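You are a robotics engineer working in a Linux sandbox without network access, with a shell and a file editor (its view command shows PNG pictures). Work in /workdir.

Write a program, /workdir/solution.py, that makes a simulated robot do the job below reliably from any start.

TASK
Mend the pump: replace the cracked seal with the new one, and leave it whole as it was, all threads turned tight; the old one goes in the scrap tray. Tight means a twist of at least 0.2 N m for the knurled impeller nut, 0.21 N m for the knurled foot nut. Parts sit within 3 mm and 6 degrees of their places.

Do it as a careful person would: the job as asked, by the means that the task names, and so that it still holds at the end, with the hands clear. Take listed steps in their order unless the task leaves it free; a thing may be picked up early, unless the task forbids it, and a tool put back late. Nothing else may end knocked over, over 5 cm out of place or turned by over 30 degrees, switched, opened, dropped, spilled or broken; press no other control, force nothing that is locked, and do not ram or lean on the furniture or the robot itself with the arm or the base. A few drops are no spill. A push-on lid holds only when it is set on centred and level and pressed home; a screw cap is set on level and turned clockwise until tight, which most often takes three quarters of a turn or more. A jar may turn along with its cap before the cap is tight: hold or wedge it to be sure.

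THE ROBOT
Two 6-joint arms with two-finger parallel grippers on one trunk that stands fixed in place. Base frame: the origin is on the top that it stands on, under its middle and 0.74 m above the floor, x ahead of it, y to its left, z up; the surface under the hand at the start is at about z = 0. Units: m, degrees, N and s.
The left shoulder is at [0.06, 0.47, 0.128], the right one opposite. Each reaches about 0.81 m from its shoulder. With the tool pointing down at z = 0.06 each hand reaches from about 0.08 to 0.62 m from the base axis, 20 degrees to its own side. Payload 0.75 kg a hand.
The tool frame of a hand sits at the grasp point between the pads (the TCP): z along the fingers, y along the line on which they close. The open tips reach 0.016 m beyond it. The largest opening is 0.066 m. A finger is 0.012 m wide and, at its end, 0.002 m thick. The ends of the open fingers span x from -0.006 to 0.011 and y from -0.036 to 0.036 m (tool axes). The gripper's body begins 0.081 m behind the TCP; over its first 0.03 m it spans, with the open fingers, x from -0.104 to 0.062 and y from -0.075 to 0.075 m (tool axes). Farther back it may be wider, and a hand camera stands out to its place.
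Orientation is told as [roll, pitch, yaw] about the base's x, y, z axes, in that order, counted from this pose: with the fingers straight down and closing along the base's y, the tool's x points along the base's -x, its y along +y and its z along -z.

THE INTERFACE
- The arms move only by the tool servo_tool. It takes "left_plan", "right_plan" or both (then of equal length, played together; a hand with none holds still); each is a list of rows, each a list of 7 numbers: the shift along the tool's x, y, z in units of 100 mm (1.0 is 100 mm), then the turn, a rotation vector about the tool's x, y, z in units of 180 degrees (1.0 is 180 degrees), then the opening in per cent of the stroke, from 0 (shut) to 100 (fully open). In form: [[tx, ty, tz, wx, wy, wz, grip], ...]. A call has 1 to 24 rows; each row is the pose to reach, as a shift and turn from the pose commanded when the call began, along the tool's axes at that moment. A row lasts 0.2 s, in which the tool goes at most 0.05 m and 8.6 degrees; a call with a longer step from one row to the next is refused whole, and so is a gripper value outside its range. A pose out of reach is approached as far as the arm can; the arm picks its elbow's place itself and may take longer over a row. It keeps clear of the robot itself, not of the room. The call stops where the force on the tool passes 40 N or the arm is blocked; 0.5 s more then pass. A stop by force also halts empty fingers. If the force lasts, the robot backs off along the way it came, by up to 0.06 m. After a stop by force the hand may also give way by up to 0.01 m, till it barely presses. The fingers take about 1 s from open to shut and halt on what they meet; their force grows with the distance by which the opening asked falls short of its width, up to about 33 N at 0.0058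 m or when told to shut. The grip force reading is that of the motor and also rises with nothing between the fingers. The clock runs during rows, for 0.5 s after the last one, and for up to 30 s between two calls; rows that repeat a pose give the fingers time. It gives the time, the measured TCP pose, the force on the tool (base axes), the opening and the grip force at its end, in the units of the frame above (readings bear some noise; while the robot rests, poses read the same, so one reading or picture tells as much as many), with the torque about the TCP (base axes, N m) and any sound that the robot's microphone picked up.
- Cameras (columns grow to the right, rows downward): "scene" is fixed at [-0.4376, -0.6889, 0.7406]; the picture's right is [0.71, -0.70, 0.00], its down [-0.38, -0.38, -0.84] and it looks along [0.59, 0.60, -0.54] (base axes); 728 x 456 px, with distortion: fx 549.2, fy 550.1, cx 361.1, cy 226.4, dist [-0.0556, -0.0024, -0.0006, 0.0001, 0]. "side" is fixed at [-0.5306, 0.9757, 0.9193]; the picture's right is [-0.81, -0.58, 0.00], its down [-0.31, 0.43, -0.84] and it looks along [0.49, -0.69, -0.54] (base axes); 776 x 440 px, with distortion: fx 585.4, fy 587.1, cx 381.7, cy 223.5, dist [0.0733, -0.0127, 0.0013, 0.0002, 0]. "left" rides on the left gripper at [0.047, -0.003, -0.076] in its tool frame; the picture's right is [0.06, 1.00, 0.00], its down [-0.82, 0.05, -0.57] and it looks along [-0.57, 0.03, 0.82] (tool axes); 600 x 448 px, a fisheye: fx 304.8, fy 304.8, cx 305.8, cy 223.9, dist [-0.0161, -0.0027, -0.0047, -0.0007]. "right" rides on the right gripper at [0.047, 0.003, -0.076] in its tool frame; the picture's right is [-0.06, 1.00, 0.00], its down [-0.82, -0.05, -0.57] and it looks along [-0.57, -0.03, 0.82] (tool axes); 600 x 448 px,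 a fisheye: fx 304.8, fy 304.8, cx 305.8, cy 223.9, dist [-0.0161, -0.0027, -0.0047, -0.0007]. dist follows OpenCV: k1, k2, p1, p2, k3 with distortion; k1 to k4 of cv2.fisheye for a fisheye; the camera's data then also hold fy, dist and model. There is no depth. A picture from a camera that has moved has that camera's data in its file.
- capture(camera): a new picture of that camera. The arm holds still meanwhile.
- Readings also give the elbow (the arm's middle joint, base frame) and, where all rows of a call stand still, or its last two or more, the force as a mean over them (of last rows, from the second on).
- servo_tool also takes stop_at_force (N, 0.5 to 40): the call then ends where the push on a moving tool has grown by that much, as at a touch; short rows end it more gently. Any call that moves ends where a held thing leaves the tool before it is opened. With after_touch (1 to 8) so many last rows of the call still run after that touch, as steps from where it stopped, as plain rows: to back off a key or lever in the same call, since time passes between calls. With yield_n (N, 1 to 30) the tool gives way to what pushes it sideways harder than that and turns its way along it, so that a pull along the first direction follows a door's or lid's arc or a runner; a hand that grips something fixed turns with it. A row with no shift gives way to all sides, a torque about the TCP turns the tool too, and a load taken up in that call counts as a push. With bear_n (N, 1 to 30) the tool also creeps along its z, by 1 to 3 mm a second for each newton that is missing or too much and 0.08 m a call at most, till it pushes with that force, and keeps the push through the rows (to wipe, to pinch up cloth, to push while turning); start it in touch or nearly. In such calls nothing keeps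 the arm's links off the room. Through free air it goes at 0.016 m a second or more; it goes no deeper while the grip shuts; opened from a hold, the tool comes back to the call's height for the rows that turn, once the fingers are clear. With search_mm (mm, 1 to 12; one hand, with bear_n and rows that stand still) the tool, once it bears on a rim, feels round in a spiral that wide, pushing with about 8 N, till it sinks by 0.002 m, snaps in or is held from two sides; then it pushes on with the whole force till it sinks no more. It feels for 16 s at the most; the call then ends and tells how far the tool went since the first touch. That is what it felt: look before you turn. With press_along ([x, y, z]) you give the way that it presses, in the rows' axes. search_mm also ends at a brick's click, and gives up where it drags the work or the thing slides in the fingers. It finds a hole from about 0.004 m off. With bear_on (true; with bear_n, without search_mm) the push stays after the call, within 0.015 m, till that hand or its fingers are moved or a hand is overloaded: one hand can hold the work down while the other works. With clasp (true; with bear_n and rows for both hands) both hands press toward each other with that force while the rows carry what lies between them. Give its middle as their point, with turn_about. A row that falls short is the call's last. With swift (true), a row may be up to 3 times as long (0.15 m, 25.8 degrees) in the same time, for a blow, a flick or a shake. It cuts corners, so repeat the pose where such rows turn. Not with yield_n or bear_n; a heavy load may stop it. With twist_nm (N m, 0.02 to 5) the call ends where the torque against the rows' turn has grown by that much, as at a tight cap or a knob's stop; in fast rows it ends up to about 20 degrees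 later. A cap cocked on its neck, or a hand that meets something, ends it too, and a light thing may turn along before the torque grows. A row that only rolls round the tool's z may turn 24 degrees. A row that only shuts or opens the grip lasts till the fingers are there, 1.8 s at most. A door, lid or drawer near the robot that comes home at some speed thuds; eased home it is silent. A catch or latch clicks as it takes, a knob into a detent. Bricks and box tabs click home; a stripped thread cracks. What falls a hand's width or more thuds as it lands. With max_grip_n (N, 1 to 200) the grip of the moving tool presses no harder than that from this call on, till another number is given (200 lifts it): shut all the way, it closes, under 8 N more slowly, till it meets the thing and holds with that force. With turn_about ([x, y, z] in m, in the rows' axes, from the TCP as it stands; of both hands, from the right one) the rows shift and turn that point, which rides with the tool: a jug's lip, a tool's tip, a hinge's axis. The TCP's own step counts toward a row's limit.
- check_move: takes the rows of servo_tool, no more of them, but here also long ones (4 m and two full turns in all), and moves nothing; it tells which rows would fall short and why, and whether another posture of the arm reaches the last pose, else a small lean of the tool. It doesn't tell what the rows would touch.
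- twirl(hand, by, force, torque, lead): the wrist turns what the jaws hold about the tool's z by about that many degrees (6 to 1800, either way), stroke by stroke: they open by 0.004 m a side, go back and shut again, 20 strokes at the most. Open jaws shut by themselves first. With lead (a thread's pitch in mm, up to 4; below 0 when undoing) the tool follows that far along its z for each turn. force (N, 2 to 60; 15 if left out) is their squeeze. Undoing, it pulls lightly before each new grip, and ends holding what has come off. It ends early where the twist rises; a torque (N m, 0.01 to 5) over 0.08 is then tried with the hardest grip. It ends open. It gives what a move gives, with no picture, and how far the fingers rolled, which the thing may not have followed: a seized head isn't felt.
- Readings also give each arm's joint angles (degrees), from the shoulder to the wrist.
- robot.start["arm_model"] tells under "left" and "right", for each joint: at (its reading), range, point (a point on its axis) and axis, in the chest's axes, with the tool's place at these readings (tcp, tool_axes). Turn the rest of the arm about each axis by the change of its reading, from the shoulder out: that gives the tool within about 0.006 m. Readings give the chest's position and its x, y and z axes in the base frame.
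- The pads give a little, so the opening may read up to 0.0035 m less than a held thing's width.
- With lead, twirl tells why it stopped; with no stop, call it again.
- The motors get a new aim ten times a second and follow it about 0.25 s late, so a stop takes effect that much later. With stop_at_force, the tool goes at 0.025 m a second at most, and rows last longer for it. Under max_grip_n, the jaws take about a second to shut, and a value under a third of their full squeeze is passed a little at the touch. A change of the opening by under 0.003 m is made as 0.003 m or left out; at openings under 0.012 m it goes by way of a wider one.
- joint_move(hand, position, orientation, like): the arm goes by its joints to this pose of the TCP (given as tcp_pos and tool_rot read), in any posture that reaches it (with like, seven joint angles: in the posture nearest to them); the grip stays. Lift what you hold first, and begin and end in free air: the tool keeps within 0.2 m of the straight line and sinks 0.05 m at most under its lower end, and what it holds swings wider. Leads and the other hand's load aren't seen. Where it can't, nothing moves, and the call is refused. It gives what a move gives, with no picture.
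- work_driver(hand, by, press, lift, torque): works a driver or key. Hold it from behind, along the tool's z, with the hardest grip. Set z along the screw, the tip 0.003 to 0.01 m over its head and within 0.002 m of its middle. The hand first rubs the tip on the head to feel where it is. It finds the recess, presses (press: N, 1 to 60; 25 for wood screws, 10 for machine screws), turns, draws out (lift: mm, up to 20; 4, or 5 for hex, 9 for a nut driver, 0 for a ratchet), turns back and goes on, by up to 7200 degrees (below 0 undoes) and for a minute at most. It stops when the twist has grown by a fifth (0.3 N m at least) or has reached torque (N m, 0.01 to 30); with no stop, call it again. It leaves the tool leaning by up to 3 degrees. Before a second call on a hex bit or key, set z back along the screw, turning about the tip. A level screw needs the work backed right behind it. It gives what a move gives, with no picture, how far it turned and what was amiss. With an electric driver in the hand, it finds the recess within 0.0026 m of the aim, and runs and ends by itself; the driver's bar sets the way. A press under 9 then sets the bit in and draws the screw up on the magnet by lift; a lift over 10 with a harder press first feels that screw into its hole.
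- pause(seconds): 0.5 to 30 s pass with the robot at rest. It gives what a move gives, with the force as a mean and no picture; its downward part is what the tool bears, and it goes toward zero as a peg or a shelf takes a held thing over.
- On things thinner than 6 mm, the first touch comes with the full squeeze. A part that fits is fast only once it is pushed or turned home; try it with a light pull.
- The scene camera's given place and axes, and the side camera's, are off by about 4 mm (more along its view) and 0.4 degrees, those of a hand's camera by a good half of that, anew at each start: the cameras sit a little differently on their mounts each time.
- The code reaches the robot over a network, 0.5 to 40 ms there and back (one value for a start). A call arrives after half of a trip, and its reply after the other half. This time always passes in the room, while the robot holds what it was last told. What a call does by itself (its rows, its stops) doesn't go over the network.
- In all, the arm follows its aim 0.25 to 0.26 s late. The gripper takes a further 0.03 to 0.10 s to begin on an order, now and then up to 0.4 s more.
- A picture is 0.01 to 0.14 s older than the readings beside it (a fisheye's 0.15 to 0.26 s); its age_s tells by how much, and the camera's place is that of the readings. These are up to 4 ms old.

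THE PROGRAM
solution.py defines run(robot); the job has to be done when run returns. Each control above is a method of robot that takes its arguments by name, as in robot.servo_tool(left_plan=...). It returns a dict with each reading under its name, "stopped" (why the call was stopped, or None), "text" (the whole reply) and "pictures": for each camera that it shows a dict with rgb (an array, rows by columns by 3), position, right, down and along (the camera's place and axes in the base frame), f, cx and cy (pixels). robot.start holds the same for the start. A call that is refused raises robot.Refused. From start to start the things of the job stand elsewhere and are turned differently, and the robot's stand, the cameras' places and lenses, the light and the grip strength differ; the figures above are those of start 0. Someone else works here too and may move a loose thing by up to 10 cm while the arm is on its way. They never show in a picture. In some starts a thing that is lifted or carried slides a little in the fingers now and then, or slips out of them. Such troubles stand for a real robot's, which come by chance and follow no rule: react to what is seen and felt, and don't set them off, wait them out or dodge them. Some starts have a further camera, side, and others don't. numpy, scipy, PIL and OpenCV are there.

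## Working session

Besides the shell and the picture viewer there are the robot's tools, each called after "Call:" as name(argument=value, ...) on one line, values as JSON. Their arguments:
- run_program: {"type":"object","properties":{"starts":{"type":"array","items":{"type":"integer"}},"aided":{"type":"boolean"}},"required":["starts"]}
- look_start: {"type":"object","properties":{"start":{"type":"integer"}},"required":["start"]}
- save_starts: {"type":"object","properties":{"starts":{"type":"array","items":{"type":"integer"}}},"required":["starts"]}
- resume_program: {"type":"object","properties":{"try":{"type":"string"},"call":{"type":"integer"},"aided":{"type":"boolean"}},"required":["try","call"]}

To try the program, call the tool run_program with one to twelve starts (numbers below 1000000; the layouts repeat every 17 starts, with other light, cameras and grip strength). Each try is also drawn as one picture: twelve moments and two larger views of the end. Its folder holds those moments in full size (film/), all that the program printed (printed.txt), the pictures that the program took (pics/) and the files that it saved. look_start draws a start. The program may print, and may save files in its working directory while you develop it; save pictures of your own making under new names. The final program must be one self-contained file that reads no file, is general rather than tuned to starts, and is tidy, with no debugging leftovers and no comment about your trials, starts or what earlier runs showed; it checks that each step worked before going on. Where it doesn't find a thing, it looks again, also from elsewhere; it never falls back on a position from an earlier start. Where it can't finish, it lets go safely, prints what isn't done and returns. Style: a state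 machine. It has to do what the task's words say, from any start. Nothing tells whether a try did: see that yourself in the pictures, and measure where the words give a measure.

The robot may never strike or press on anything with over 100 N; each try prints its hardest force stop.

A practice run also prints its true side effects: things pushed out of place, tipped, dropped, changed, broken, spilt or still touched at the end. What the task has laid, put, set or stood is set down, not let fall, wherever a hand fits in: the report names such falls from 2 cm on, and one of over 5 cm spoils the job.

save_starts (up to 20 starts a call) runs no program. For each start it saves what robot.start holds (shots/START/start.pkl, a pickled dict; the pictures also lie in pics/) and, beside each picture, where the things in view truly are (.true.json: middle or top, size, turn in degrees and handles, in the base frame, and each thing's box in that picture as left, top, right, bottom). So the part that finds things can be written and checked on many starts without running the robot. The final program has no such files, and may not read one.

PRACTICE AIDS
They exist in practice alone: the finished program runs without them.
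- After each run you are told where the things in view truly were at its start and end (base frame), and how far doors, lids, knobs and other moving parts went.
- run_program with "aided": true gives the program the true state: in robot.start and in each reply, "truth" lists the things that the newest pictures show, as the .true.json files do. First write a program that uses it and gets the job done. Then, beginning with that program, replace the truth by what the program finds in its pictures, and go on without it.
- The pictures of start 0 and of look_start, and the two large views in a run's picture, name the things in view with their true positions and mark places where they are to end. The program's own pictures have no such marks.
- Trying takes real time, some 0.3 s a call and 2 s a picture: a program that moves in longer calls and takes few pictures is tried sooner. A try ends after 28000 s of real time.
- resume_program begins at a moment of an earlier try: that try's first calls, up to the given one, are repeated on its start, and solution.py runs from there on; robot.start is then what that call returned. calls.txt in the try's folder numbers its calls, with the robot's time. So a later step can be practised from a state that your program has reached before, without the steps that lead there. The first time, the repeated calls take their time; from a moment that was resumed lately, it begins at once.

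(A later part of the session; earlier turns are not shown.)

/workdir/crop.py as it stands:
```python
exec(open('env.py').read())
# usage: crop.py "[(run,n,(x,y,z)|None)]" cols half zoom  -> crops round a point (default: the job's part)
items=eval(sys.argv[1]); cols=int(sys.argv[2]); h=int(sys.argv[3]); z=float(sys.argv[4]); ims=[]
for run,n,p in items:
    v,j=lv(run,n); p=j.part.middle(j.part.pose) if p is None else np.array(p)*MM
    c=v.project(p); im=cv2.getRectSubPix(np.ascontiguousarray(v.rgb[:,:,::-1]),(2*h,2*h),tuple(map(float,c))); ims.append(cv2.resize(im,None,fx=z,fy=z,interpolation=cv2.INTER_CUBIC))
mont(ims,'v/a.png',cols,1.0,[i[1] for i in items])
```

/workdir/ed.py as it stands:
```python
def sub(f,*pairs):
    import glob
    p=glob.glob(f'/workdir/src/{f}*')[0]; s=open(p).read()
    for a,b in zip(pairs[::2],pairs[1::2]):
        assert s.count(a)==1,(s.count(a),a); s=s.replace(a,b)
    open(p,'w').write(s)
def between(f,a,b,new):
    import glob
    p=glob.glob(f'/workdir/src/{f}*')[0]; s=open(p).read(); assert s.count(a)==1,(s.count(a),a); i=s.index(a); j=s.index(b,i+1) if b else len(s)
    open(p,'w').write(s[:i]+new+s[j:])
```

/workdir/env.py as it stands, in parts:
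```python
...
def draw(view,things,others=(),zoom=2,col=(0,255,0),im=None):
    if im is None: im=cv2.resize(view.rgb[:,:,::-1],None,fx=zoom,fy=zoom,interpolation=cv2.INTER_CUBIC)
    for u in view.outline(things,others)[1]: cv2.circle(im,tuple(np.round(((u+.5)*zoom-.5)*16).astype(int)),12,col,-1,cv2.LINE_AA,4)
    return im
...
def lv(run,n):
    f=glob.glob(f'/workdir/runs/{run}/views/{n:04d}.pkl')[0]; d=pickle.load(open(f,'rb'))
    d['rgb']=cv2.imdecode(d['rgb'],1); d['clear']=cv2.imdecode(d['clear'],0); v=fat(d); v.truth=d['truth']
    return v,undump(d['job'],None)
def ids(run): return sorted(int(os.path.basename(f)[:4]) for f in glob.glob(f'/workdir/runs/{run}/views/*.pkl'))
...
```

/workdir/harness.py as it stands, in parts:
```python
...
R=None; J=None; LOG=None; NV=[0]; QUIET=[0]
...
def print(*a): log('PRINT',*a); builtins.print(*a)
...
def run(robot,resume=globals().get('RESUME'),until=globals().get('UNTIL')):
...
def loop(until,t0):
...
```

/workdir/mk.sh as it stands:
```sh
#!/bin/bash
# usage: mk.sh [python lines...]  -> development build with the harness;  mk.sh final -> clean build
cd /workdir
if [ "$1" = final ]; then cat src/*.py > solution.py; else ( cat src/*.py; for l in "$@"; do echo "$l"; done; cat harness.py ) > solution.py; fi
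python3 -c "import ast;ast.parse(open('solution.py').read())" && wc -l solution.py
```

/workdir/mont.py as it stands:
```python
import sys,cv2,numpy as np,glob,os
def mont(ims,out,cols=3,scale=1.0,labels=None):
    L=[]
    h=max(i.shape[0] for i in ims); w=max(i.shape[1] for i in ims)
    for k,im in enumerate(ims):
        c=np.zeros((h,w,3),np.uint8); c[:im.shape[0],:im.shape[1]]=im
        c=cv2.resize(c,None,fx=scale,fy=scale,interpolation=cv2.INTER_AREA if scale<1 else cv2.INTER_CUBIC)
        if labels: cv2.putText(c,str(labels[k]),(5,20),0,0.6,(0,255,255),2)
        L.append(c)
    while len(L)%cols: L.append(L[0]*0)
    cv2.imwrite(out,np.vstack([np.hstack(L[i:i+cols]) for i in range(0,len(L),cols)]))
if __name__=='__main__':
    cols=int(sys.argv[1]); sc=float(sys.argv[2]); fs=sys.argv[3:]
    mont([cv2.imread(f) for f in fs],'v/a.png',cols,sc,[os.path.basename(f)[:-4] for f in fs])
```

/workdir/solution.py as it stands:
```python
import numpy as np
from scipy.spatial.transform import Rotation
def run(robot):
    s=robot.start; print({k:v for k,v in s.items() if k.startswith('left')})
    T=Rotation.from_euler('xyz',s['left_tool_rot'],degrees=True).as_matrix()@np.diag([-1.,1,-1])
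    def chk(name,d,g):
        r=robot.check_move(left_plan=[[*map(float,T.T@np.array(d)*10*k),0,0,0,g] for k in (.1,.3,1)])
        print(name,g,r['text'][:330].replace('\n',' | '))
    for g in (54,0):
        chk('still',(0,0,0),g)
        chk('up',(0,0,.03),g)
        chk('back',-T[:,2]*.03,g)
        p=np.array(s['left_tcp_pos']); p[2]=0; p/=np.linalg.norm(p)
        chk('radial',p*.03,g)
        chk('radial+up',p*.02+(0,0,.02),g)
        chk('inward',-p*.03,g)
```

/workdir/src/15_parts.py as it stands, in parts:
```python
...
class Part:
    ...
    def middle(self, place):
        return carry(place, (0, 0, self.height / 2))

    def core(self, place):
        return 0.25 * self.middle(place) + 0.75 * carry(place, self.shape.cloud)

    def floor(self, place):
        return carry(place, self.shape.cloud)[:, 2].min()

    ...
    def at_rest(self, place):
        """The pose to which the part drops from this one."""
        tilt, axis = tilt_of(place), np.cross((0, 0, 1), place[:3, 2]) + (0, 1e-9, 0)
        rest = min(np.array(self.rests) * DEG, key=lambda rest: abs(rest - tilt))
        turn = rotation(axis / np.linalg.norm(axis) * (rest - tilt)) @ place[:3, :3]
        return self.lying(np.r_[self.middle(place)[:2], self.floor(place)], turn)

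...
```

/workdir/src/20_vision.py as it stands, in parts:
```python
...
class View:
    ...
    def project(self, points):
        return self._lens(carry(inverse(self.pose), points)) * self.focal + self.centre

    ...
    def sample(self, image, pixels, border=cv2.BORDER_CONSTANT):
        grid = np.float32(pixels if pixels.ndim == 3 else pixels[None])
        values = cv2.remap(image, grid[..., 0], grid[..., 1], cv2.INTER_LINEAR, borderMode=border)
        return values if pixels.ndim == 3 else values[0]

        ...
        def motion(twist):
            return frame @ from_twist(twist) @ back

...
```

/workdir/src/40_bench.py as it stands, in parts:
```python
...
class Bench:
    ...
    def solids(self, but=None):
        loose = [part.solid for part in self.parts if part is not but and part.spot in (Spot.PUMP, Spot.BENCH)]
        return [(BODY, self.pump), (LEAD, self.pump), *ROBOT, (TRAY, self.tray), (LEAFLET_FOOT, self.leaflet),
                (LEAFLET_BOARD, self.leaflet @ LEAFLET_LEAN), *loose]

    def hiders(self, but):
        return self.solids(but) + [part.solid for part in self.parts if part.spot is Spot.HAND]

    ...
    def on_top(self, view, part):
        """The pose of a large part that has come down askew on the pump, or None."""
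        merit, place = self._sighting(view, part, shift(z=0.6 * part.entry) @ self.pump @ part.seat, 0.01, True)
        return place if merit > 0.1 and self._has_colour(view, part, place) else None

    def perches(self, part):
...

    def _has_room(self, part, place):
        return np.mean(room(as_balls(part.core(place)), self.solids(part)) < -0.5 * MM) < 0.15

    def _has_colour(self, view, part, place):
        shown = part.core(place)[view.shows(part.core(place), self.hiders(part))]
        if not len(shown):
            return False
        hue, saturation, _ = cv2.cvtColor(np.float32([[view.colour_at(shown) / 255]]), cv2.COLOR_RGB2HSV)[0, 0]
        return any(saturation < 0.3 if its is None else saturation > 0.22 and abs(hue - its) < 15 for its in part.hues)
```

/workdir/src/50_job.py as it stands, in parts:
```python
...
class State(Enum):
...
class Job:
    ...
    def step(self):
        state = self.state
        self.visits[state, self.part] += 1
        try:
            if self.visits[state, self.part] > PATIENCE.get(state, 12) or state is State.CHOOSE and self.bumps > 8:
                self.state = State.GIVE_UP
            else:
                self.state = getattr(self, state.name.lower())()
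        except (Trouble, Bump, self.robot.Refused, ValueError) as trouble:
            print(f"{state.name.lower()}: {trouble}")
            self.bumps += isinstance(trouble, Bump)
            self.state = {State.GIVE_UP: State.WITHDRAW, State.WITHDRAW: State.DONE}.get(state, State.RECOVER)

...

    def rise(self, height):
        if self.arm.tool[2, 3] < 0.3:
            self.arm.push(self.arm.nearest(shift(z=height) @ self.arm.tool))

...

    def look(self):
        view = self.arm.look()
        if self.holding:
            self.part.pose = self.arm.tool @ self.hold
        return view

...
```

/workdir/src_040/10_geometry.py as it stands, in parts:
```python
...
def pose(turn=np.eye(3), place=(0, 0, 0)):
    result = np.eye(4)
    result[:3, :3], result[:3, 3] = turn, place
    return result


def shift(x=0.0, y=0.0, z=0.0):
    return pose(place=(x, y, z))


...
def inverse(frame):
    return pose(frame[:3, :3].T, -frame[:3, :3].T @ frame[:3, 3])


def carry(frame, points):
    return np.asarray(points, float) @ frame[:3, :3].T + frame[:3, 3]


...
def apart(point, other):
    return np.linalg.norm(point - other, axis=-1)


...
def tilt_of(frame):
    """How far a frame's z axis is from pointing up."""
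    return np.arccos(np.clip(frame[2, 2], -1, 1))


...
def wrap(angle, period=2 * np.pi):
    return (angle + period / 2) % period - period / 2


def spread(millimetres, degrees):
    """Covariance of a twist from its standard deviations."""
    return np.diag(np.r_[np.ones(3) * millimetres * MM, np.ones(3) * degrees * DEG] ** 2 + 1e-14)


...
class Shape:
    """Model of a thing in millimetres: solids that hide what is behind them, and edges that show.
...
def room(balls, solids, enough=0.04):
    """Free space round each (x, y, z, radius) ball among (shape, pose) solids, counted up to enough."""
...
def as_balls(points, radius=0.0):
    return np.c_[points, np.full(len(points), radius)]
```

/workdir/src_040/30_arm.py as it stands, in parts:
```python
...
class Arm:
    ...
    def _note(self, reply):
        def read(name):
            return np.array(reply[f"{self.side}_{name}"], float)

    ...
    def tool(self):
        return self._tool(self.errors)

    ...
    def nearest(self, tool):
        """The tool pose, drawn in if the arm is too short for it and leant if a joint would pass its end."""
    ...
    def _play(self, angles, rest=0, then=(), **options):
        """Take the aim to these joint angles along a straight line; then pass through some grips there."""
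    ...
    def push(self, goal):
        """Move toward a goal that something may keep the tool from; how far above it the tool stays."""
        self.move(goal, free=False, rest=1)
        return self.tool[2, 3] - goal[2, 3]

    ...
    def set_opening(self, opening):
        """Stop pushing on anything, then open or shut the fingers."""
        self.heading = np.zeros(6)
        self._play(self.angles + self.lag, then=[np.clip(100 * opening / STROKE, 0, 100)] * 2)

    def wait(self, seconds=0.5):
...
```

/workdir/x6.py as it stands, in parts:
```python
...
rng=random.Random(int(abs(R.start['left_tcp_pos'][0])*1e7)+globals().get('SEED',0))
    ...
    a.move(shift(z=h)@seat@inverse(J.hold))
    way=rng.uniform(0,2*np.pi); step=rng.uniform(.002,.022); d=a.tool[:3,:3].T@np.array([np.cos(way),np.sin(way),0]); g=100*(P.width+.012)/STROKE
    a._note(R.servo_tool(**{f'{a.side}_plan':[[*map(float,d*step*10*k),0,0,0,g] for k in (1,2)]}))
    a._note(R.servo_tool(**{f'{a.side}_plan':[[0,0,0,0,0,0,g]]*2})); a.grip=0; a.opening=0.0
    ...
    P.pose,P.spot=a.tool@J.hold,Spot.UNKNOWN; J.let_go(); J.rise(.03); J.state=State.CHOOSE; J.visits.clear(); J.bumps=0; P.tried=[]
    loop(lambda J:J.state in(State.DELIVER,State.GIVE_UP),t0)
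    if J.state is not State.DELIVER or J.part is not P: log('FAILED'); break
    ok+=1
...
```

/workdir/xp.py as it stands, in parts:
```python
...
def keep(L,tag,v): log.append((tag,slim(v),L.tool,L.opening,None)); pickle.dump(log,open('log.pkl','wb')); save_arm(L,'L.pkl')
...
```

Call:
resume_program(try="runs/042_start133", call=562, aided=true)

```text
start 133: the program ran to its end; ended at 809 s after 12 calls; force stops 0; side effects: none; picture: runs/043_start133/film.png
truly, at the start (base frame, m): new seal middle [0.048, 0.132, 0.007], turned -8.0 degrees; suction plate middle [0.145, 0.1, 0.134], turned -90.0 degrees; strainer basket middle [0.145, 0.1, 0.15], turned -90.0 degrees; stud spacer middle [0.145, 0.166, 0.137], turned -90.0 degrees; knurled foot nut middle [0.145, 0.166, 0.161], turned -90.0 degrees; knurled foot nut middle [0.145, 0.034, 0.161], turned -90.0 degrees; scrap tray top [0.22, -0.16, 0.008], turned -90.0 degrees; drainage pump leaflet middle [0.408, 0.295, 0.133], turned -96.0 degrees; scrap tray middle [0.22, -0.16, 0.022], turned -90.0 degrees
truly, at the end (base frame, m): new seal middle [0.034, 0.066, 0.007], turned -6.0 degrees; open impeller middle [0.246, 0.379, 0.012], turned -40.0 degrees; suction plate middle [0.064, 0.27, 0.01], turned -27.0 degrees; strainer basket middle [0.214, 0.271, 0.02], turned -51.0 degrees; stud spacer middle [0.275, 0.47, 0.007], turned 40.0 degrees; stud spacer middle [0.254, 0.17, 0.007], turned 22.0 degrees; knurled foot nut middle [-0.015, 0.19, 0.013], turned 154.0 degrees; knurled foot nut middle [0.316, 0.03, 0.013], turned 177.0 degrees; knurled impeller nut middle [0.244, 0.53, 0.007], turned -88.0 degrees; cracked seal middle [0.223, -0.158, 0.015], turned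 39.0 degrees; scrap tray top [0.22, -0.16, 0.008], turned -90.0 degrees; scrap tray middle [0.22, -0.16, 0.022], turned -90.0 degrees; drainage pump leaflet middle [0.408, 0.295, 0.133], turned -96.0 degrees
{'left_tcp_pos': [0.0354, 0.0711, 0.0228], 'left_tool_rot': [2.6, -41.1, -69.5], 'left_contact_force': [-1.1, 0.2, 3.1], 'left_torque': [-0.02, -0.21, 0.27], 'left_grip_width': 0.0359, 'left_grasp_force': 0.0, 'left_joint angles': [105.8, 9.9, 0.0, 133.2, -83.2, 25.3, 112.0], 'left_elbow': [0.0299, 0.3639, 0.4129], "left joints allow a turn about the tool's z of": [100.0, 0.0]}
still 54 every row is in reach
up 54 left hand would fall short: row 3 (row 3: the arm would meet the robot's body; short by 0.01 m and 0.0 degrees; another posture of the arm reaches the last pose)
back 54 every row is in reach
radial 54 every row is in reach
radial+up 54 every row is in reach
inward 54 left hand would fall short: row 2, 3 (row 2: the arm would meet the robot's body; short by 0.008 m and 0.0 degrees; no clear posture reaches the last pose from here)
still 0 every row is in reach
up 0 left hand would fall short: row 3 (row 3: the arm would meet the robot's body; short by 0.01 m and 0.0 degrees; another posture of the arm reaches the last pose)
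back 0 every row is in reach
radial 0 every row is in reach
radial+up 0 every row is in reach
inward 0 left hand would fall short: row 2, 3 (row 2: the arm would meet the robot's body; short by 0.008 m and 0.0 degrees; no clear posture reaches the last pose from here)
```

```bash
cd /workdir && cat > e1.py <<'E'
exec(open('ed.py').read())
sub('30','''        self.heading = np.zeros(6)
        self._play(self.angles + self.lag, then=[np.clip(100 * opening / STROKE, 0, 100)] * 2)
''','''        self.heading, grips = np.zeros(6), [np.clip(100 * opening / STROKE, 0, 100)] * 2
        try:
            self._play(self.angles + self.lag, then=grips)
        except Trouble:
            self._play(self.aim, then=grips)
''')
between('50','    def rise(self','    def look(self','''    def rise(self, height, turn=np.eye(4)):
        """Go straight up; where the robot's own body is in the way, draw back along the fingers instead."""
        arm = self.arm
        if arm.tool[2, 3] < 0.3:
            try:
                arm.push(arm.nearest(shift(z=height) @ turn @ arm.tool))
            except Trouble:
                arm.push(arm.nearest(arm.tool @ shift(z=-0.025)))

    def lift_clear(self):
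        """Raise the held part a little; on the pump, level it so that it does not bind, and raise it over the pins."""
        part, place = self.part, self.arm.tool @ self.hold
        if apart(place[:3, 3], carry(self.bench.pump, (0, 0, 0.135))) < 0.075:
            self.rise(max(OVER_PINS - part.floor(place), 0.025), part.at_rest(place) @ inverse(place))
        else:
            self.rise(0.025)

''')
E
python3 e1.py; python3 lint.py; ./mk.sh "RESUME=('040_start133',546)" "UNTIL=lambda J:J.state is State.FETCH and J.part.name=='impeller'"
```

```text
2139 solution.py
```

Call:
resume_program(try="runs/040_start133", call=546, aided=true)

```text
start 133: the program ran to its end; ended at 873 s after 77 calls; force stops 0; side effects: none; picture: runs/044_start133/film.png
truly, at the start (base frame, m): new seal middle [0.048, 0.132, 0.007], turned -8.0 degrees; suction plate middle [0.145, 0.1, 0.134], turned -90.0 degrees; strainer basket middle [0.145, 0.1, 0.15], turned -90.0 degrees; stud spacer middle [0.145, 0.166, 0.137], turned -90.0 degrees; knurled foot nut middle [0.145, 0.166, 0.161], turned -90.0 degrees; knurled foot nut middle [0.145, 0.034, 0.161], turned -90.0 degrees; scrap tray top [0.22, -0.16, 0.008], turned -90.0 degrees; drainage pump leaflet middle [0.408, 0.295, 0.133], turned -96.0 degrees; scrap tray middle [0.22, -0.16, 0.022], turned -90.0 degrees
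truly, at the end (base frame, m): new seal middle [0.145, 0.099, 0.103], turned 127.0 degrees; open impeller middle [0.246, 0.379, 0.012], turned -40.0 degrees; suction plate middle [0.064, 0.27, 0.01], turned -27.0 degrees; strainer basket middle [0.214, 0.271, 0.02], turned -51.0 degrees; stud spacer middle [0.275, 0.47, 0.007], turned 40.0 degrees; stud spacer middle [0.254, 0.17, 0.007], turned 22.0 degrees; knurled foot nut middle [-0.015, 0.19, 0.013], turned 154.0 degrees; knurled foot nut middle [0.316, 0.03, 0.013], turned 177.0 degrees; knurled impeller nut middle [0.244, 0.53, 0.007], turned -88.0 degrees; cracked seal middle [0.223, -0.158, 0.015], turned 39.0 degrees; scrap tray top [0.22, -0.16, 0.008], turned -90.0 degrees; scrap tray middle [0.22, -0.16, 0.022], turned -90.0 degrees; drainage pump leaflet middle [0.408, 0.295, 0.133], turned -96.0 degrees
UNDONE 8 troubles 0 t 873 real 186
```

```bash
cd /workdir && grep -E "==|!!|PRINT" runs/044_start133/log.txt | cut -c1-200; python3 - <<'E'
s=open('x6.py').read()
s=s.replace("step=rng.uniform(.002,.022)","step=rng.uniform(.003,.024)")
s=s.replace("""    a._note(R.servo_tool(**{f'{a.side}_plan':[[*map(float,d*step*10*k),0,0,0,g] for k in (1,2)]}))""","""    a._note(R.servo_tool(**{f'{a.side}_plan':[[*map(float,d*step*10*k),0,0,0,gg] for k,gg in ((.5,0),(1,0),(1,0),(1.2,g))]}))""")
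open('x6.py','w').write(s)
E
./mk.sh "RESUME=('040_start132',286)" "EXP='x6.py'" "N=10"
```

```text
 546      0 == FETCH new seal [0s]
 560    807 == PARK new seal [37s]
 575    822 == FETCH new seal [76s]
 590    841 == FIT new seal [113s]
 619    869 == CHECK new seal [179s]
 623    873 == FETCH impeller [186s]
 623    873 PRINT UNDONE 8 troubles 0 t 873 real 186
2140 solution.py
```

Call:
resume_program(try="runs/040_start132", call=286, aided=true)

```text
start 132: the program ran to its end; ended at 717 s after 142 calls; force stops 0; side effects: rp hub nut is still touched; picture: runs/045_start132/film.png
truly, at the start (base frame, m): new seal middle [0.156, -0.009, 0.007], turned -29.0 degrees; suction plate middle [0.145, 0.1, 0.134], turned -90.0 degrees; strainer basket middle [0.145, 0.1, 0.15], turned -90.0 degrees; stud spacer middle [0.145, 0.166, 0.137], turned -90.0 degrees; stud spacer middle [0.145, 0.034, 0.137], turned -90.0 degrees; knurled foot nut middle [0.145, 0.166, 0.161], turned -90.0 degrees; knurled foot nut middle [0.145, 0.034, 0.161], turned -90.0 degrees; scrap tray top [0.22, -0.16, 0.008], turned -90.0 degrees; drainage pump leaflet middle [0.512, 0.357, 0.133], turned -92.0 degrees; scrap tray middle [0.22, -0.16, 0.022], turned -90.0 degrees
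truly, at the end (base frame, m): new seal middle [0.156, -0.009, 0.007], turned -29.0 degrees; open impeller middle [0.145, 0.1, 0.122], turned -90.0 degrees; suction plate middle [-0.047, 0.161, 0.01], turned -117.0 degrees; strainer basket middle [0.298, 0.176, 0.02], turned 100.0 degrees; stud spacer middle [0.348, 0.086, 0.007], turned -70.0 degrees; stud spacer middle [0.298, 0.065, 0.007], turned -73.0 degrees; knurled foot nut middle [0.035, 0.186, 0.013], turned 52.0 degrees; knurled foot nut middle [0.087, 0.249, 0.013], turned 62.0 degrees; knurled impeller nut middle [0.145, 0.1, 0.164], turned -15.0 degrees; scrap tray top [0.22, -0.16, 0.008], turned -90.0 degrees; scrap tray middle [0.22, -0.16, 0.022], turned -90.0 degrees
UNDONE 8 troubles 0 t 466 real 56
UNDONE 8 troubles 0 t 495 real 93
UNDONE 9 troubles 0 t 717 real 394
DROPS recovered 2
```

```bash
cd /workdir && grep -E "==|SLIP|TRUTH|PRINT|!!|CRASH|find|FAILED" runs/045_start132/log.txt | grep -v UNDONE | cut -c1-130
```

```text
 290    430 SLIP suction plate h 44 step 12 way 278
 291    430   TRUTH suction plate [0.162, 0.088, 0.15] [0.154, 0.104, 0.02] -88.0
 293    432 == SEARCH suction plate [11s]
 301    447 == FETCH suction plate [39s]
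 323    476 SLIP suction plate h 59 step 15 way 171
 324    476   TRUTH suction plate [0.145, 0.099, 0.134] [0.154, 0.104, 0.02] -90.0
 326    479 == SEARCH suction plate [73s]
 330    483 == LIFT_OFF suction plate [79s]
 348    503 SLIP suction plate h 44 step 18 way 130
 349    503   TRUTH suction plate [-0.047, 0.161, 0.01] [0.154, 0.104, 0.02] -117.0
 351    507 == SEARCH suction plate [106s]
 376    594     find suction plate 376 [-44. 166.  20.] 0 merit 0.17 0.73 0.72 clutter 0.02
 383    623     find suction plate 383 [-44. 164.  23.] 0 merit 0.18 0.74 0.74 clutter 0.02
 383    623 == UNSCREW impeller nut [291s]
 428    717 FAILED
 428    717 PRINT DROPS recovered 2
```

```bash
cd /workdir && python3 - <<'E'
s=open('x6.py').read()
s=s.replace("step=rng.uniform(.003,.024)","step=rng.uniform(.003,globals().get('FAR',.016))")
s=s.replace("""    loop(lambda J:J.state in(State.DELIVER,State.GIVE_UP),t0)
""","""    def stop(J):
        if J.part is not P and J.state not in(State.CHOOSE,State.GIVE_UP,State.SEARCH): J.part,J.state=P,State.FETCH
        return J.state in(State.DELIVER,State.GIVE_UP) or J.visits[State.FETCH,P]>4
    loop(stop,t0)
""")
open('x6.py','w').write(s)
E
./mk.sh "RESUME=('040_start132',286)" "EXP='x6.py'" "N=10" "SEED=1"
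```

```text
2141 solution.py
```

Call:
resume_program(try="runs/040_start132", call=286, aided=true)

```text
start 132: the program ran to its end; ended at 1607 s after 353 calls; force stops 0; side effects: none; picture: runs/046_start132/film.png
truly, at the start (base frame, m): new seal middle [0.156, -0.009, 0.007], turned -29.0 degrees; suction plate middle [0.145, 0.1, 0.134], turned -90.0 degrees; strainer basket middle [0.145, 0.1, 0.15], turned -90.0 degrees; stud spacer middle [0.145, 0.166, 0.137], turned -90.0 degrees; stud spacer middle [0.145, 0.034, 0.137], turned -90.0 degrees; knurled foot nut middle [0.145, 0.166, 0.161], turned -90.0 degrees; knurled foot nut middle [0.145, 0.034, 0.161], turned -90.0 degrees; scrap tray top [0.22, -0.16, 0.008], turned -90.0 degrees; drainage pump leaflet middle [0.512, 0.357, 0.133], turned -92.0 degrees; scrap tray middle [0.22, -0.16, 0.022], turned -90.0 degrees
truly, at the end (base frame, m): new seal middle [0.156, -0.009, 0.007], turned -29.0 degrees; open impeller middle [0.145, 0.1, 0.122], turned -90.0 degrees; suction plate middle [-0.003, 0.16, 0.01], turned 75.0 degrees; strainer basket middle [0.298, 0.176, 0.02], turned 100.0 degrees; stud spacer middle [0.348, 0.086, 0.007], turned -70.0 degrees; stud spacer middle [0.298, 0.065, 0.007], turned -73.0 degrees; knurled foot nut middle [0.075, 0.226, 0.013], turned 104.0 degrees; knurled foot nut middle [0.095, 0.261, 0.013], turned 63.0 degrees; knurled impeller nut middle [0.145, 0.1, 0.141], turned -90.0 degrees; scrap tray top [0.22, -0.16, 0.008], turned -90.0 degrees; drainage pump leaflet middle [0.512, 0.357, 0.133], turned -92.0 degrees; scrap tray middle [0.22, -0.16, 0.022], turned -90.0 degrees
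UNDONE 8 troubles 0 t 448 real 36
UNDONE 8 troubles 0 t 480 real 81
fetch: no hand gets at the suction plate
fetch: no hand gets at the suction plate
fetch: no hand gets at the suction plate
search: the suction plate is nowhere to be seen
UNDONE 8 troubles 3 t 1607 real 1648
DROPS recovered 2
```

```bash
cd /workdir && grep -E "==|SLIP|TRUTH|PRINT|!!|CRASH|find|FAILED" runs/046_start132/log.txt | grep -v UNDONE | cut -c1-130; ./mk.sh "RESUME=('040_start132',203)" "EXP='x6.py'" "N=10" "SEED=2" "FAR=.024"
```

```text
 290    430 SLIP suction plate h 44 step 7 way 274
 291    430   TRUTH suction plate [0.145, 0.101, 0.134] [0.154, 0.104, 0.02] -90.0
 293    434 == SEARCH suction plate [15s]
 297    437 == LIFT_OFF suction plate [24s]
 313    456 SLIP suction plate h 44 step 6 way 164
 314    456   TRUTH suction plate [0.136, 0.101, 0.165] [0.154, 0.104, 0.02] -90.0
 316    458 == SEARCH suction plate [54s]
 320    462 == FETCH suction plate [60s]
 342    488 SLIP suction plate h 44 step 14 way 213
 343    488   TRUTH suction plate [-0.003, 0.16, 0.01] [0.154, 0.104, 0.02] 75.0
 345    492 == SEARCH suction plate [95s]
 372    579     find suction plate 372 [  0. 163.  23.] 3 merit 0.20 0.80 0.78 clutter 0.08
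 377    608     find suction plate 377 [ -0. 163.  22.] 0 merit 0.14 0.72 0.71 clutter 0.07
 377    608 == UNSCREW impeller nut [273s]
 377    608 PRINT fetch: no hand gets at the suction plate
 377    608 == RECOVER suction plate [273s]
 379    624 == SEARCH suction plate [284s]
 406    755     find suction plate 406 [ -0. 163.  23.] 0 merit 0.14 0.72 0.70 clutter 0.06
 412    772     find suction plate 412 [ -0. 163.  24.] 0 merit 0.15 0.73 0.73 clutter 0.05
 412    772 == UNSCREW impeller nut [532s]
 412    772 PRINT fetch: no hand gets at the suction plate
 412    772 == RECOVER suction plate [532s]
 414    788 == SEARCH suction plate [547s]
 478   1126     find suction plate 478 [ -0. 163.  22.] 3 merit 0.16 0.73 0.68 clutter 0.05
 483   1151     find suction plate 483 [ -0. 163.  23.] 0 merit 0.14 0.74 0.72 clutter 0.08
 483   1151 == UNSCREW impeller nut [1110s]
 483   1151 PRINT fetch: no hand gets at the suction plate
 483   1151 == RECOVER suction plate [1110s]
 485   1168 == SEARCH suction plate [1120s]
 639   1607 PRINT search: the suction plate is nowhere to be seen
 639   1607 == GIVE_UP suction plate [1648s]
 639   1607 FAILED
 639   1607 PRINT DROPS recovered 2
2142 solution.py
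```

Call:
resume_program(try="runs/040_start132", call=203, aided=true)

```text
start 132: the program ran to its end; ended at 848 s after 207 calls; force stops 0; side effects: none; picture: runs/047_start132/film.png
truly, at the start (base frame, m): new seal middle [0.156, -0.009, 0.007], turned -29.0 degrees; suction plate middle [0.145, 0.1, 0.134], turned -90.0 degrees; strainer basket middle [0.145, 0.1, 0.15], turned -90.0 degrees; stud spacer middle [0.145, 0.166, 0.137], turned -90.0 degrees; stud spacer middle [0.145, 0.034, 0.137], turned -90.0 degrees; knurled foot nut middle [0.145, 0.166, 0.161], turned -90.0 degrees; knurled foot nut middle [0.145, 0.034, 0.161], turned -90.0 degrees; scrap tray top [0.22, -0.16, 0.008], turned -90.0 degrees; drainage pump leaflet middle [0.512, 0.357, 0.133], turned -92.0 degrees; scrap tray middle [0.22, -0.16, 0.022], turned -90.0 degrees
truly, at the end (base frame, m): new seal middle [0.156, -0.009, 0.007], turned -29.0 degrees; open impeller middle [0.145, 0.1, 0.122], turned -90.0 degrees; suction plate middle [0.145, 0.1, 0.134], turned -90.0 degrees; strainer basket middle [0.02, 0.125, 0.023], turned -25.0 degrees; stud spacer middle [0.145, 0.165, 0.137], turned -93.0 degrees; stud spacer middle [0.145, 0.033, 0.137], turned -87.0 degrees; knurled foot nut middle [0.017, 0.17, 0.013], turned 66.0 degrees; knurled foot nut middle [0.087, 0.249, 0.013], turned 62.0 degrees; knurled impeller nut middle [0.145, 0.1, 0.141], turned -90.0 degrees; scrap tray top [0.22, -0.16, 0.008], turned -90.0 degrees; scrap tray middle [0.22, -0.16, 0.022], turned -90.0 degrees; drainage pump leaflet middle [0.512, 0.357, 0.133], turned -92.0 degrees
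UNDONE 5 troubles 0 t 356 real 24
UNDONE 5 troubles 0 t 384 real 53
UNDONE 5 troubles 0 t 416 real 89
UNDONE 5 troubles 0 t 446 real 122
CRASH
DROPS recovered 4
```

```bash
cd /workdir && grep -E "==|SLIP|TRUTH|PRINT|!!|CRASH|find|FAILED" runs/047_start132/log.txt | grep -v UNDONE | cut -c1-130
```

```text
 207    337 SLIP strainer h 24 step 6 way 4
 208    337   TRUTH strainer basket [0.144, 0.1, 0.15] [0.154, 0.092, 0.039] -90.0
 210    340 == SEARCH strainer [8s]
 214    344 == LIFT_OFF strainer [12s]
 233    364 SLIP strainer h 64 step 22 way 62
 234    364   TRUTH strainer basket [0.159, 0.11, 0.15] [0.154, 0.092, 0.039] -93.0
 236    366 == SEARCH strainer [36s]
 240    369 == FETCH strainer [41s]
 261    393 SLIP strainer h 24 step 21 way 335
 262    393   TRUTH strainer basket [0.161, 0.094, 0.15] [0.154, 0.092, 0.039] -89.0
 264    396 == SEARCH strainer [68s]
 268    400 == FETCH strainer [74s]
 292    426 SLIP strainer h 64 step 18 way 283
 293    426   TRUTH strainer basket [0.157, 0.087, 0.15] [0.154, 0.092, 0.039] -85.0
 295    428 == SEARCH strainer [102s]
 299    431 == FETCH strainer [108s]
 320    456 SLIP strainer h 39 step 23 way 234
 321    456   TRUTH strainer basket [0.02, 0.125, 0.023] [0.154, 0.092, 0.039] -25.0
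 323    459 == SEARCH strainer [135s]
 349    542     find strainer 349 [255.  89. 155.] 13 merit -0.14 0.39 0.15 clutter 0.31
 356    570     find strainer 356 [ 78. 147. 165.] 14 merit -0.06 0.52 0.39 clutter 0.12
 394    768     find strainer 394 [165. 100. 152.] 21 merit -0.11 0.69 0.66 clutter 0.67
 394    768     find strainer 394 [171.  65. 154.] 18 merit -0.12 0.65 0.48 clutter 0.71
 410    848 CRASH Traceback (most recent call last):
    for merit, seen in self.bench.find(view, part, perches[apart(perches, middle) < 0.04], hints) if view else []:
  File "solution.py", line 2090, in find
  File "solution.py", line 1374, in find
 410    848 FAILED
 410    848 PRINT DROPS recovered 4
```

```bash
cd /workdir && grep -A40 CRASH runs/047_start132/log.txt | cut -c1-200 | head -40; grep -n "def find" -A30 src/40_bench.py | head -50
```

```text
 410    848 CRASH Traceback (most recent call last):
  File "solution.py", line 2136, in loop
    try: J.step()
         ~~~~~~^^
  File "solution.py", line 1465, in step
    self.state = getattr(self, state.name.lower())()
                 ~~~~~~~~~~~~~~~~~~~~~~~~~~~~~~~~~^^
  File "solution.py", line 1807, in search
    if any(self.locate(self.part, 15) or self.revisit(self.part, 5) for _ in range(2)):
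       ~~~^^^^^^^^^^^^^^^^^^^^^^^^^^^^^^^^^^^^^^^^^^^^^^^^^^^^^^^^^^^^^^^^^^^^^^^^^^^^
  File "solution.py", line 1807, in <genexpr>
    if any(self.locate(self.part, 15) or self.revisit(self.part, 5) for _ in range(2)):
                                         ~~~~~~~~~~~~^^^^^^^^^^^^^^
  File "solution.py", line 1660, in revisit
    if self.confirm(part, likeliest, attempt):
       ~~~~~~~~~~~~^^^^^^^^^^^^^^^^^^^^^^^^^^
  File "solution.py", line 1649, in confirm
    for merit, seen in self.bench.find(view, part, perches[apart(perches, middle) < 0.04], hints) if view else []:
                       ~~~~~~~~~~~~~~~^^^^^^^^^^^^^^^^^^^^^^^^^^^^^^^^^^^^^^^^^^^^^^^^^^^^^^^^^^^
  File "solution.py", line 2090, in find
    QUIET[0]=1; rs=ff(s,view,part,*a,**k)
                   ~~^^^^^^^^^^^^^^^^^^^^
  File "solution.py", line 1374, in find
    busy = view.sample(cv2.GaussianBlur(view.busy, (0, 0), 12), view.project(perches + (0, 0, part.height / 2)))
  File "solution.py", line 490, in sample
    values = cv2.remap(image, grid[..., 0], grid[..., 1], cv2.INTER_LINEAR, borderMode=border)
cv2.error: OpenCV(4.12.0) /io/opencv/modules/imgproc/src/imgwarp.cpp:1703: error: (-215:Assertion failed) !_map1.empty() in function 'remap'


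 410    848 FAILED
 410    848 PRINT DROPS recovered 4
406:    def find(self, view, part, perches, hints=()):
407-        """Where the part seems to lie, near one of these points or hinted poses.
408-
409-        It gives (merit, pose), best first; a merit below 0 is a faint sighting.
410-        """
411-        busy = view.sample(cv2.GaussianBlur(view.busy, (0, 0), 12), view.project(perches + (0, 0, part.height / 2)))
412-        hiders, guesses = self.hiders(part), [(1.0, hint) for hint in hints]
413-        for perch, rest in product(perches[(busy > 0.03) & self.shown(view, part, perches)],
414-                                   part.rests if part.handled else [0]):
415-            turns = range(-84, 90, 12) if part.eared else range(0, 360, 18) if rest % 180 else [0]
416-            places = [part.lying(perch, rotation((0, 0, yaw_of(part.pose) + turn * DEG)) @ rotation((0, rest * DEG, 0)))
417-                      for turn in turns]
418-            trials = [(*view.agreement((part.shape, place), hiders, 0.015), place) for place in places]
419-            score, motion, place = max(trials, key=by_score)
420-            if score > 0.25:
421-                guesses.append((score - 0.3 * self._clutter(view, part, motion @ place), motion @ place))
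422-        found = []
423-        for rank, (_, guess) in enumerate(sorted(guesses, key=by_score, reverse=True)[:24]):
424-            if sum(apart(part.middle(guess), tool[:3, 3]) < 0.03 for _, tool in part.tried) < 3:
425-                propped = part.handled and room(as_balls(carry(guess, part.shape.cloud)), hiders).min() < 0.008
426-                merit, place = self._sighting(view, part, guess, 0.005, may_lean=propped and (part.small or rank < 5))
427-                merit += part.plain - np.interp(self._clutter(view, part, place), (0, 0.3), (0.55, 0.78))
428-                if (merit > -FAINT and (part.handled or tilt_of(place) < DEG) and self._has_room(part, place)
429-                        and self._has_colour(view, part, place)):
430-                    found.append((merit, place))
431-        found.sort(key=by_score, reverse=True)
432-        return [(merit, place) for index, (merit, place) in enumerate(found)
433-                if all(apart(part.middle(place), part.middle(better)) > 0.03 for _, better in found[:index])]
434-
435-    def _clutter(self, view, part, place):
436-        """The share of a part's outline that has something else than the bare bench close behind it."""
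```

```bash
cd /workdir && for d in runs/02[0-9]_* runs/03[01]_* runs/03[89]_* runs/040_*; do grep -H -B3 -E "PRINT .*(left the tool|left the fingers)" $d/log.txt 2>/dev/null | grep -E "PRINT .*(left the tool|left the fingers)" >/dev/null && { echo -n "$d: "; awk '/== /{s=$0} /PRINT .*(left the tool|left the fingers)/{printf "[%s | %s] ", substr(s,13,30), $5" "$6" "$7} /UNDONE/{printf "UNDONE %s", $5}' $d/log.txt; echo; }; done | cut -c1-260
```

```text
runs/022_start56: [== FIT impeller [636s] | stopped in row] UNDONE 0
runs/028_start73: [== LIFT_OFF cracked seal [460s | stopped in row] UNDONE 10
runs/028_start81: [== LIFT_OFF impeller [486s] | stopped in row] UNDONE 10
runs/030_start88: [== PARK impeller [662s] | stopped in row] UNDONE 0
runs/031_start102: [== FIT impeller [1164s] | stopped in row] [== FIT impeller nut [1253s] | stopped in row] UNDONE 7
runs/031_start99: [== PARK impeller nut [898s] | stopped in row] UNDONE 9
runs/038_start112: [== LIFT_OFF suction plate [523 | stopped in row] [== FIT new seal [791s] | stopped in row] [== PARK new seal [835s] | stopped in row] UNDONE 0
runs/038_start114: [== PARK suction plate [563s] | stopped in row] UNDONE 0
runs/039_start122: [== FIT impeller nut [947s] | stopped in row] UNDONE 0
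runs/040_start132: [== PARK suction plate [699s] | stopped in row] UNDONE 8
```

```bash
cd /workdir && cat > e1.py <<'E'
exec(open('ed.py').read())
sub('20','''        grid = np.float32(pixels if pixels.ndim == 3 else pixels[None])
''','''        if not len(pixels):
            return np.zeros((*pixels.shape[:-1], *image.shape[2:]))
        grid = np.float32(pixels if pixels.ndim == 3 else pixels[None])
''')
sub('40','''    def _has_room(self, part, place):
        return np.mean(room(as_balls(part.core(place)), self.solids(part)) < -0.5 * MM) < 0.15
''','''    def _can_lie(self, part, place):
        """Whether a part at this pose would be neither inside anything nor in mid-air."""
        gaps = room(as_balls(part.core(place)), self.solids(part))
        return np.mean(gaps < -0.5 * MM) < 0.15 and min(gaps.min(), part.floor(place)) < 0.016
''','self._has_room(part, place)','self._can_lie(part, place)',
'''        return place if merit > 0.1 and self._has_colour(view, part, place) else None
''','''        return place if merit > 0.1 and self._can_lie(part, place) and self._has_colour(view, part, place) else None
''')
sub('50','self.robot.Refused, ValueError) as trouble','self.robot.Refused, ValueError, cv2.error) as trouble')
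E
python3 e1.py; python3 lint.py; ./mk.sh "RESUME=('040_start130',406)" "EXP='x6.py'" "N=10" "SEED=2" "FAR=.02"
```

```text
2146 solution.py
```

Call:
resume_program(try="runs/040_start130", call=406, aided=true)

```text
start 130: the program ran to its end; ended at 1024 s after 175 calls; force stops 0; side effects: none; picture: runs/048_start130/film.png
truly, at the start (base frame, m): new seal middle [0.082, -0.124, 0.007], turned -40.0 degrees; suction plate middle [0.145, 0.05, 0.134], turned -90.0 degrees; strainer basket middle [0.145, 0.05, 0.15], turned -90.0 degrees; stud spacer middle [0.145, 0.116, 0.137], turned -90.0 degrees; stud spacer middle [0.145, -0.016, 0.137], turned -90.0 degrees; knurled foot nut middle [0.145, 0.116, 0.161], turned -90.0 degrees; knurled foot nut middle [0.145, -0.016, 0.161], turned -90.0 degrees; scrap tray top [0.22, -0.21, 0.008], turned -90.0 degrees; scrap tray middle [0.22, -0.21, 0.022], turned -90.0 degrees; drainage pump leaflet middle [0.575, 0.233, 0.133], turned -106.0 degrees
truly, at the end (base frame, m): new seal middle [0.082, -0.124, 0.007], turned -40.0 degrees; open impeller middle [0.143, 0.031, 0.135], turned -138.0 degrees; suction plate middle [0.317, 0.132, 0.01], turned -22.0 degrees; strainer basket middle [0.185, 0.212, 0.02], turned 27.0 degrees; stud spacer middle [0.067, 0.199, 0.007], turned 167.0 degrees; stud spacer middle [0.099, -0.205, 0.007], turned 3.0 degrees; knurled foot nut middle [0.346, 0.224, 0.013], turned -141.0 degrees; knurled foot nut middle [0.346, -0.148, 0.013], turned 121.0 degrees; knurled impeller nut middle [0.096, 0.26, 0.007], turned -148.0 degrees; cracked seal middle [0.145, 0.05, 0.103], turned -90.0 degrees; scrap tray top [0.22, -0.21, 0.008], turned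 -90.0 degrees; scrap tray middle [0.22, -0.21, 0.022], turned -90.0 degrees
search: the impeller is nowhere to be seen
UNDONE 10 troubles 0 t 1024 real 567
DROPS recovered 0
```

```bash
cd /workdir && grep -E "==|SLIP|TRUTH|PRINT|!!|CRASH|find|FAILED" runs/048_start130/log.txt | grep -v UNDONE | cut -c1-130
```

```text
 410    601 SLIP impeller h 46 step 14 way 288
 411    601   TRUTH open impeller [0.143, 0.031, 0.135] [0.076, 0.076, 0.024] -138.0
 413    604 == SEARCH impeller [10s]
 485    791     find impeller 485 [128.  29. 156.] 0 merit -0.13 0.48 0.47 clutter 0.52
 502    834     find impeller 502 [143.  52. 156.] 0 merit -0.06 0.69 0.67 clutter 1.00
 569    988     find impeller 569 [123.  10. 142.] 18 merit -0.02 0.77 0.56 clutter 0.69
 581   1024 PRINT search: the impeller is nowhere to be seen
 581   1024 == GIVE_UP impeller [567s]
 581   1024 FAILED
 581   1024 PRINT DROPS recovered 0
```

```bash
cd /workdir && grep look runs/048_start130/log.txt | head -12; python3 -c "
exec(open('env.py').read()); print(ids('048_start130'))
import subprocess
i=ids('048_start130')[:5]+[569]
subprocess.run(['python3','crop.py',str([('048_start130',n,(145,40,130)) for n in i]),'3','110','2'])"
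```

```text
 417    608   look left [146.  61. 198.] rolled 1 tilt 0
 421    616   look left [163.  52. 204.] rolled 93 tilt 0
 426    627   look left [130.  44. 203.] rolled -91 tilt 0
 430    634   look left [146.  53. 243.] rolled 0 tilt 1
 434    642   look left [169.  27. 190.] rolled 96 tilt 15
 439    658   look left [ 70.  -4. 155.] rolled -93 tilt 0
 446    678   look left [247.  31. 150.] rolled 153 tilt 1
 451    698   look left [221. 181. 149.] rolled -48 tilt 0
 455    717   look left [317.  10. 141.] rolled 49 tilt 15
 460    722   look left [ 99. 105. 196.] rolled 1 tilt 1
 465    739   look left [131. 228. 150.] rolled 97 tilt 0
 471    757   look right [  11. -133.  132.] rolled -93 tilt 13
[417, 421, 426, 430, 434, 439, 446, 451, 455, 460, 465, 471, 476, 481, 485, 490, 494, 498, 502, 507, 512, 518, 523, 528, 532, 536, 541, 546, 552, 557, 563, 569, 573, 577, 581]
```

View /workdir/v/a.png

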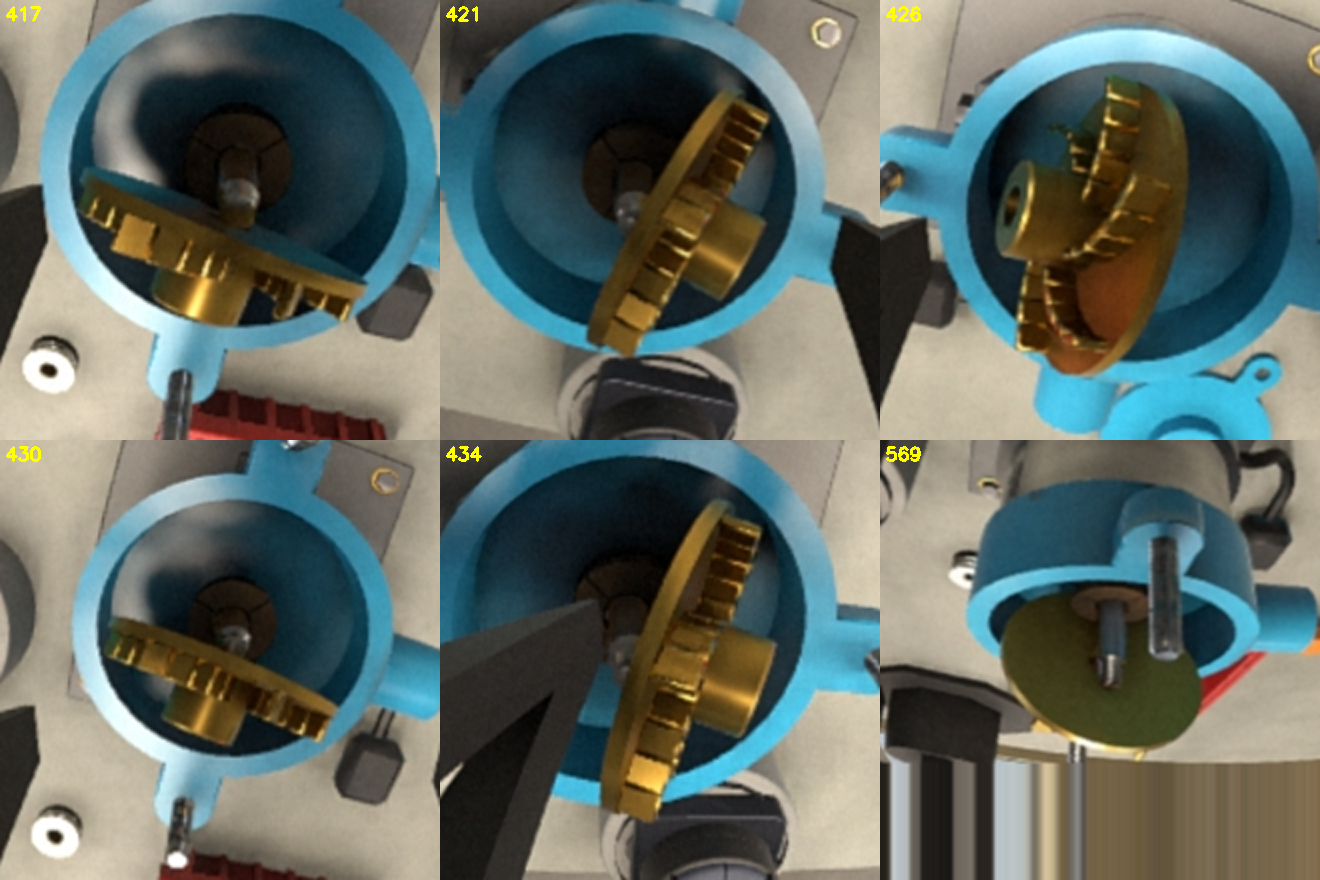

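```bash
cd /workdir && cat > g3.py <<'E'
exec(open('env.py').read())
def grope(B,view,part,near,restart,rounds,seed,wide):
    rng=np.random.default_rng(seed); best,place=-1,near; hiders=B.hiders(part)
    sizes=np.r_[np.full(restart,wide),np.linspace(1,.3,rounds)]
    for k,size in enumerate(sizes):
        base=near if k<restart else place
        frame=shift(*part.middle(base)); s=min(size,1)
        g=rng.normal(size=(20,6))*np.r_[0,0,.010*s,12*DEG*size,12*DEG*size,25*DEG*s*part.eared]
        f=view.fit([(part.shape,base)],frame,spread([12,12,8],[12*max(size,1),12*max(size,1),25]),hiders,g,int(.03*s*view.focal[0]/apart(frame[:3,3],view.eye)))
        m=f.quality
        if m>best and f.count>.5*len(part.shape.points): best,place=m,f.motion@base
        if best>.82: break
    return best,place,k
if len(sys.argv)>2:
    IMPELLER = Shape(tubes=[(0, 0, 0, 3.3, 38.2, 5.4), (0, 0, 0, 24, 11.3, 5.4)],
                 rings=[(0, 0, 3.2, 38.2),(0,0,0,38.2), (0, 0, 24, 11.3), (0, 0, 24, 5.4)], flanks=[(0, 0, 12, 24, 11.3)], pitch=2)
run='048_start130'; ims=[]
for restart,rounds,wide in eval(sys.argv[1]):
  out=[]; t=time.time()
  for n in [417,421,426,430,434,460,569]:
    v,j=lv(run,n); B=j.bench; p=j.part
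    m,pl,k=grope(B,v,p,shift(z=.02)@B.pump@p.seat,restart,rounds,n,wide); out.append(f'{m:.2f}/{k}{np.round(p.middle(pl)/MM)}t{tilt_of(pl)/DEG:.0f}')
    im=draw(v,[(p.shape,pl)],B.hiders(p),zoom=2); c=v.project(np.array([.145,.04,.13]))*2; ims.append(cv2.getRectSubPix(im,(400,400),tuple(map(float,c))))
  print(restart,rounds,wide,*out,f'{time.time()-t:.0f}s',flush=True)
mont(ims,'v/a.png' if len(sys.argv)>2 else 'v/b.png',7,.55,list(range(len(ims))))
E
python3 g3.py "[(0,30,1),(15,30,4)]" > o1.txt & python3 g3.py "[(15,30,4),(40,30,4)]" ring; wait; cat o1.txt
```

```text
15 30 4 0.62/44[143.  67. 147.]t40 0.72/44[155.  49. 153.]t1 0.70/44[127.  43. 148.]t43 0.76/44[143.  61. 155.]t28 0.77/44[155.  48. 151.]t1 0.69/44[151.  50. 168.]t41 0.56/44[124.  44. 157.]t14 29s
40 30 4 0.68/69[146.  55. 152.]t1 0.71/69[155.  49. 153.]t0 0.69/69[140.  46. 152.]t1 0.77/69[143.  62. 156.]t28 0.81/69[155.  48. 151.]t1 0.69/69[153.  43. 162.]t41 0.70/69[149.  48. 128.]t109 45s
0 30 1 0.61/29[146.  55. 152.]t1 0.66/29[155.  50. 152.]t0 0.66/29[126.  43. 146.]t46 0.72/29[143.  61. 155.]t28 0.51/29[174.  39. 156.]t46 0.75/29[139.  37. 181.]t54 0.65/29[124.  32. 154.]t15 17s
15 30 4 0.59/44[143.  67. 147.]t39 0.57/44[166.  53. 148.]t41 0.67/44[128.  43. 148.]t41 0.72/44[143.  61. 155.]t28 0.56/44[169.  40. 147.]t42 0.84/25[150.  56. 173.]t40 0.68/44[124.  43. 157.]t14 24s
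```

```bash
cd /workdir && python3 - <<'E'
s=open('g3.py').read()
s=s.replace("B=j.bench; p=j.part\n","""B=j.bench; p=j.part
    hue,sat,val=cv2.split(cv2.cvtColor(v.smooth/255,cv2.COLOR_RGB2HSV)); keep=(np.abs(wrap(hue-50,360))<40)&(sat>.3)
    d=dict(rgb=np.uint8(np.where(keep[...,None],v.rgb,(0,90,160))),f=v.focal[0],fy=v.focal[1],cx=v.centre[0],cy=v.centre[1],dist=v.dist,model='fisheye',position=v.eye,right=v.pose[:3,0],down=v.pose[:3,1],along=v.pose[:3,2],clear=v.clear,hand=v.hand,opening=v.opening); v=fat(d)
""")
open('g3.py','w').write(s)
E
python3 g3.py "[(0,30,1),(15,30,4)]" > o1.txt & python3 g3.py "[(15,30,4),(40,30,4)]" ring; wait; cat o1.txt
```

```text
15 30 4 0.43/44[145.  57. 136.]t26 0.66/44[144.  27. 132.]t68 0.55/44[150.  35. 124.]t120 0.71/44[146.  24. 127.]t66 0.59/44[137.  50. 155.]t70 0.65/44[169.  38. 133.]t47 0.49/44[142.  38. 144.]t31 28s
40 30 4 0.49/69[172.  53. 144.]t64 0.46/69[145.  42. 127.]t103 0.58/69[150.  37. 116.]t111 0.72/69[146.  24. 128.]t67 0.57/69[137.  50. 155.]t70 0.62/69[162.  53. 149.]t48 0.60/69[149.  46. 128.]t110 44s
0 30 1 0.48/29[144.  59. 136.]t11 0.46/29[159.  51. 136.]t15 0.33/29[153.  47. 148.]t22 0.41/29[146.  58. 148.]t16 0.73/29[144.  18. 114.]t67 0.58/29[134.  62. 153.]t55 0.62/29[124.  32. 155.]t14 17s
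15 30 4 0.43/44[163.  54. 145.]t65 0.77/44[142.  25. 128.]t68 0.66/44[132.  47. 122.]t91 0.41/44[146.  57. 145.]t15 0.61/44[125.  47. 130.]t62 0.69/44[158.  50. 143.]t70 0.54/44[154.  31. 149.]t15 23s
```

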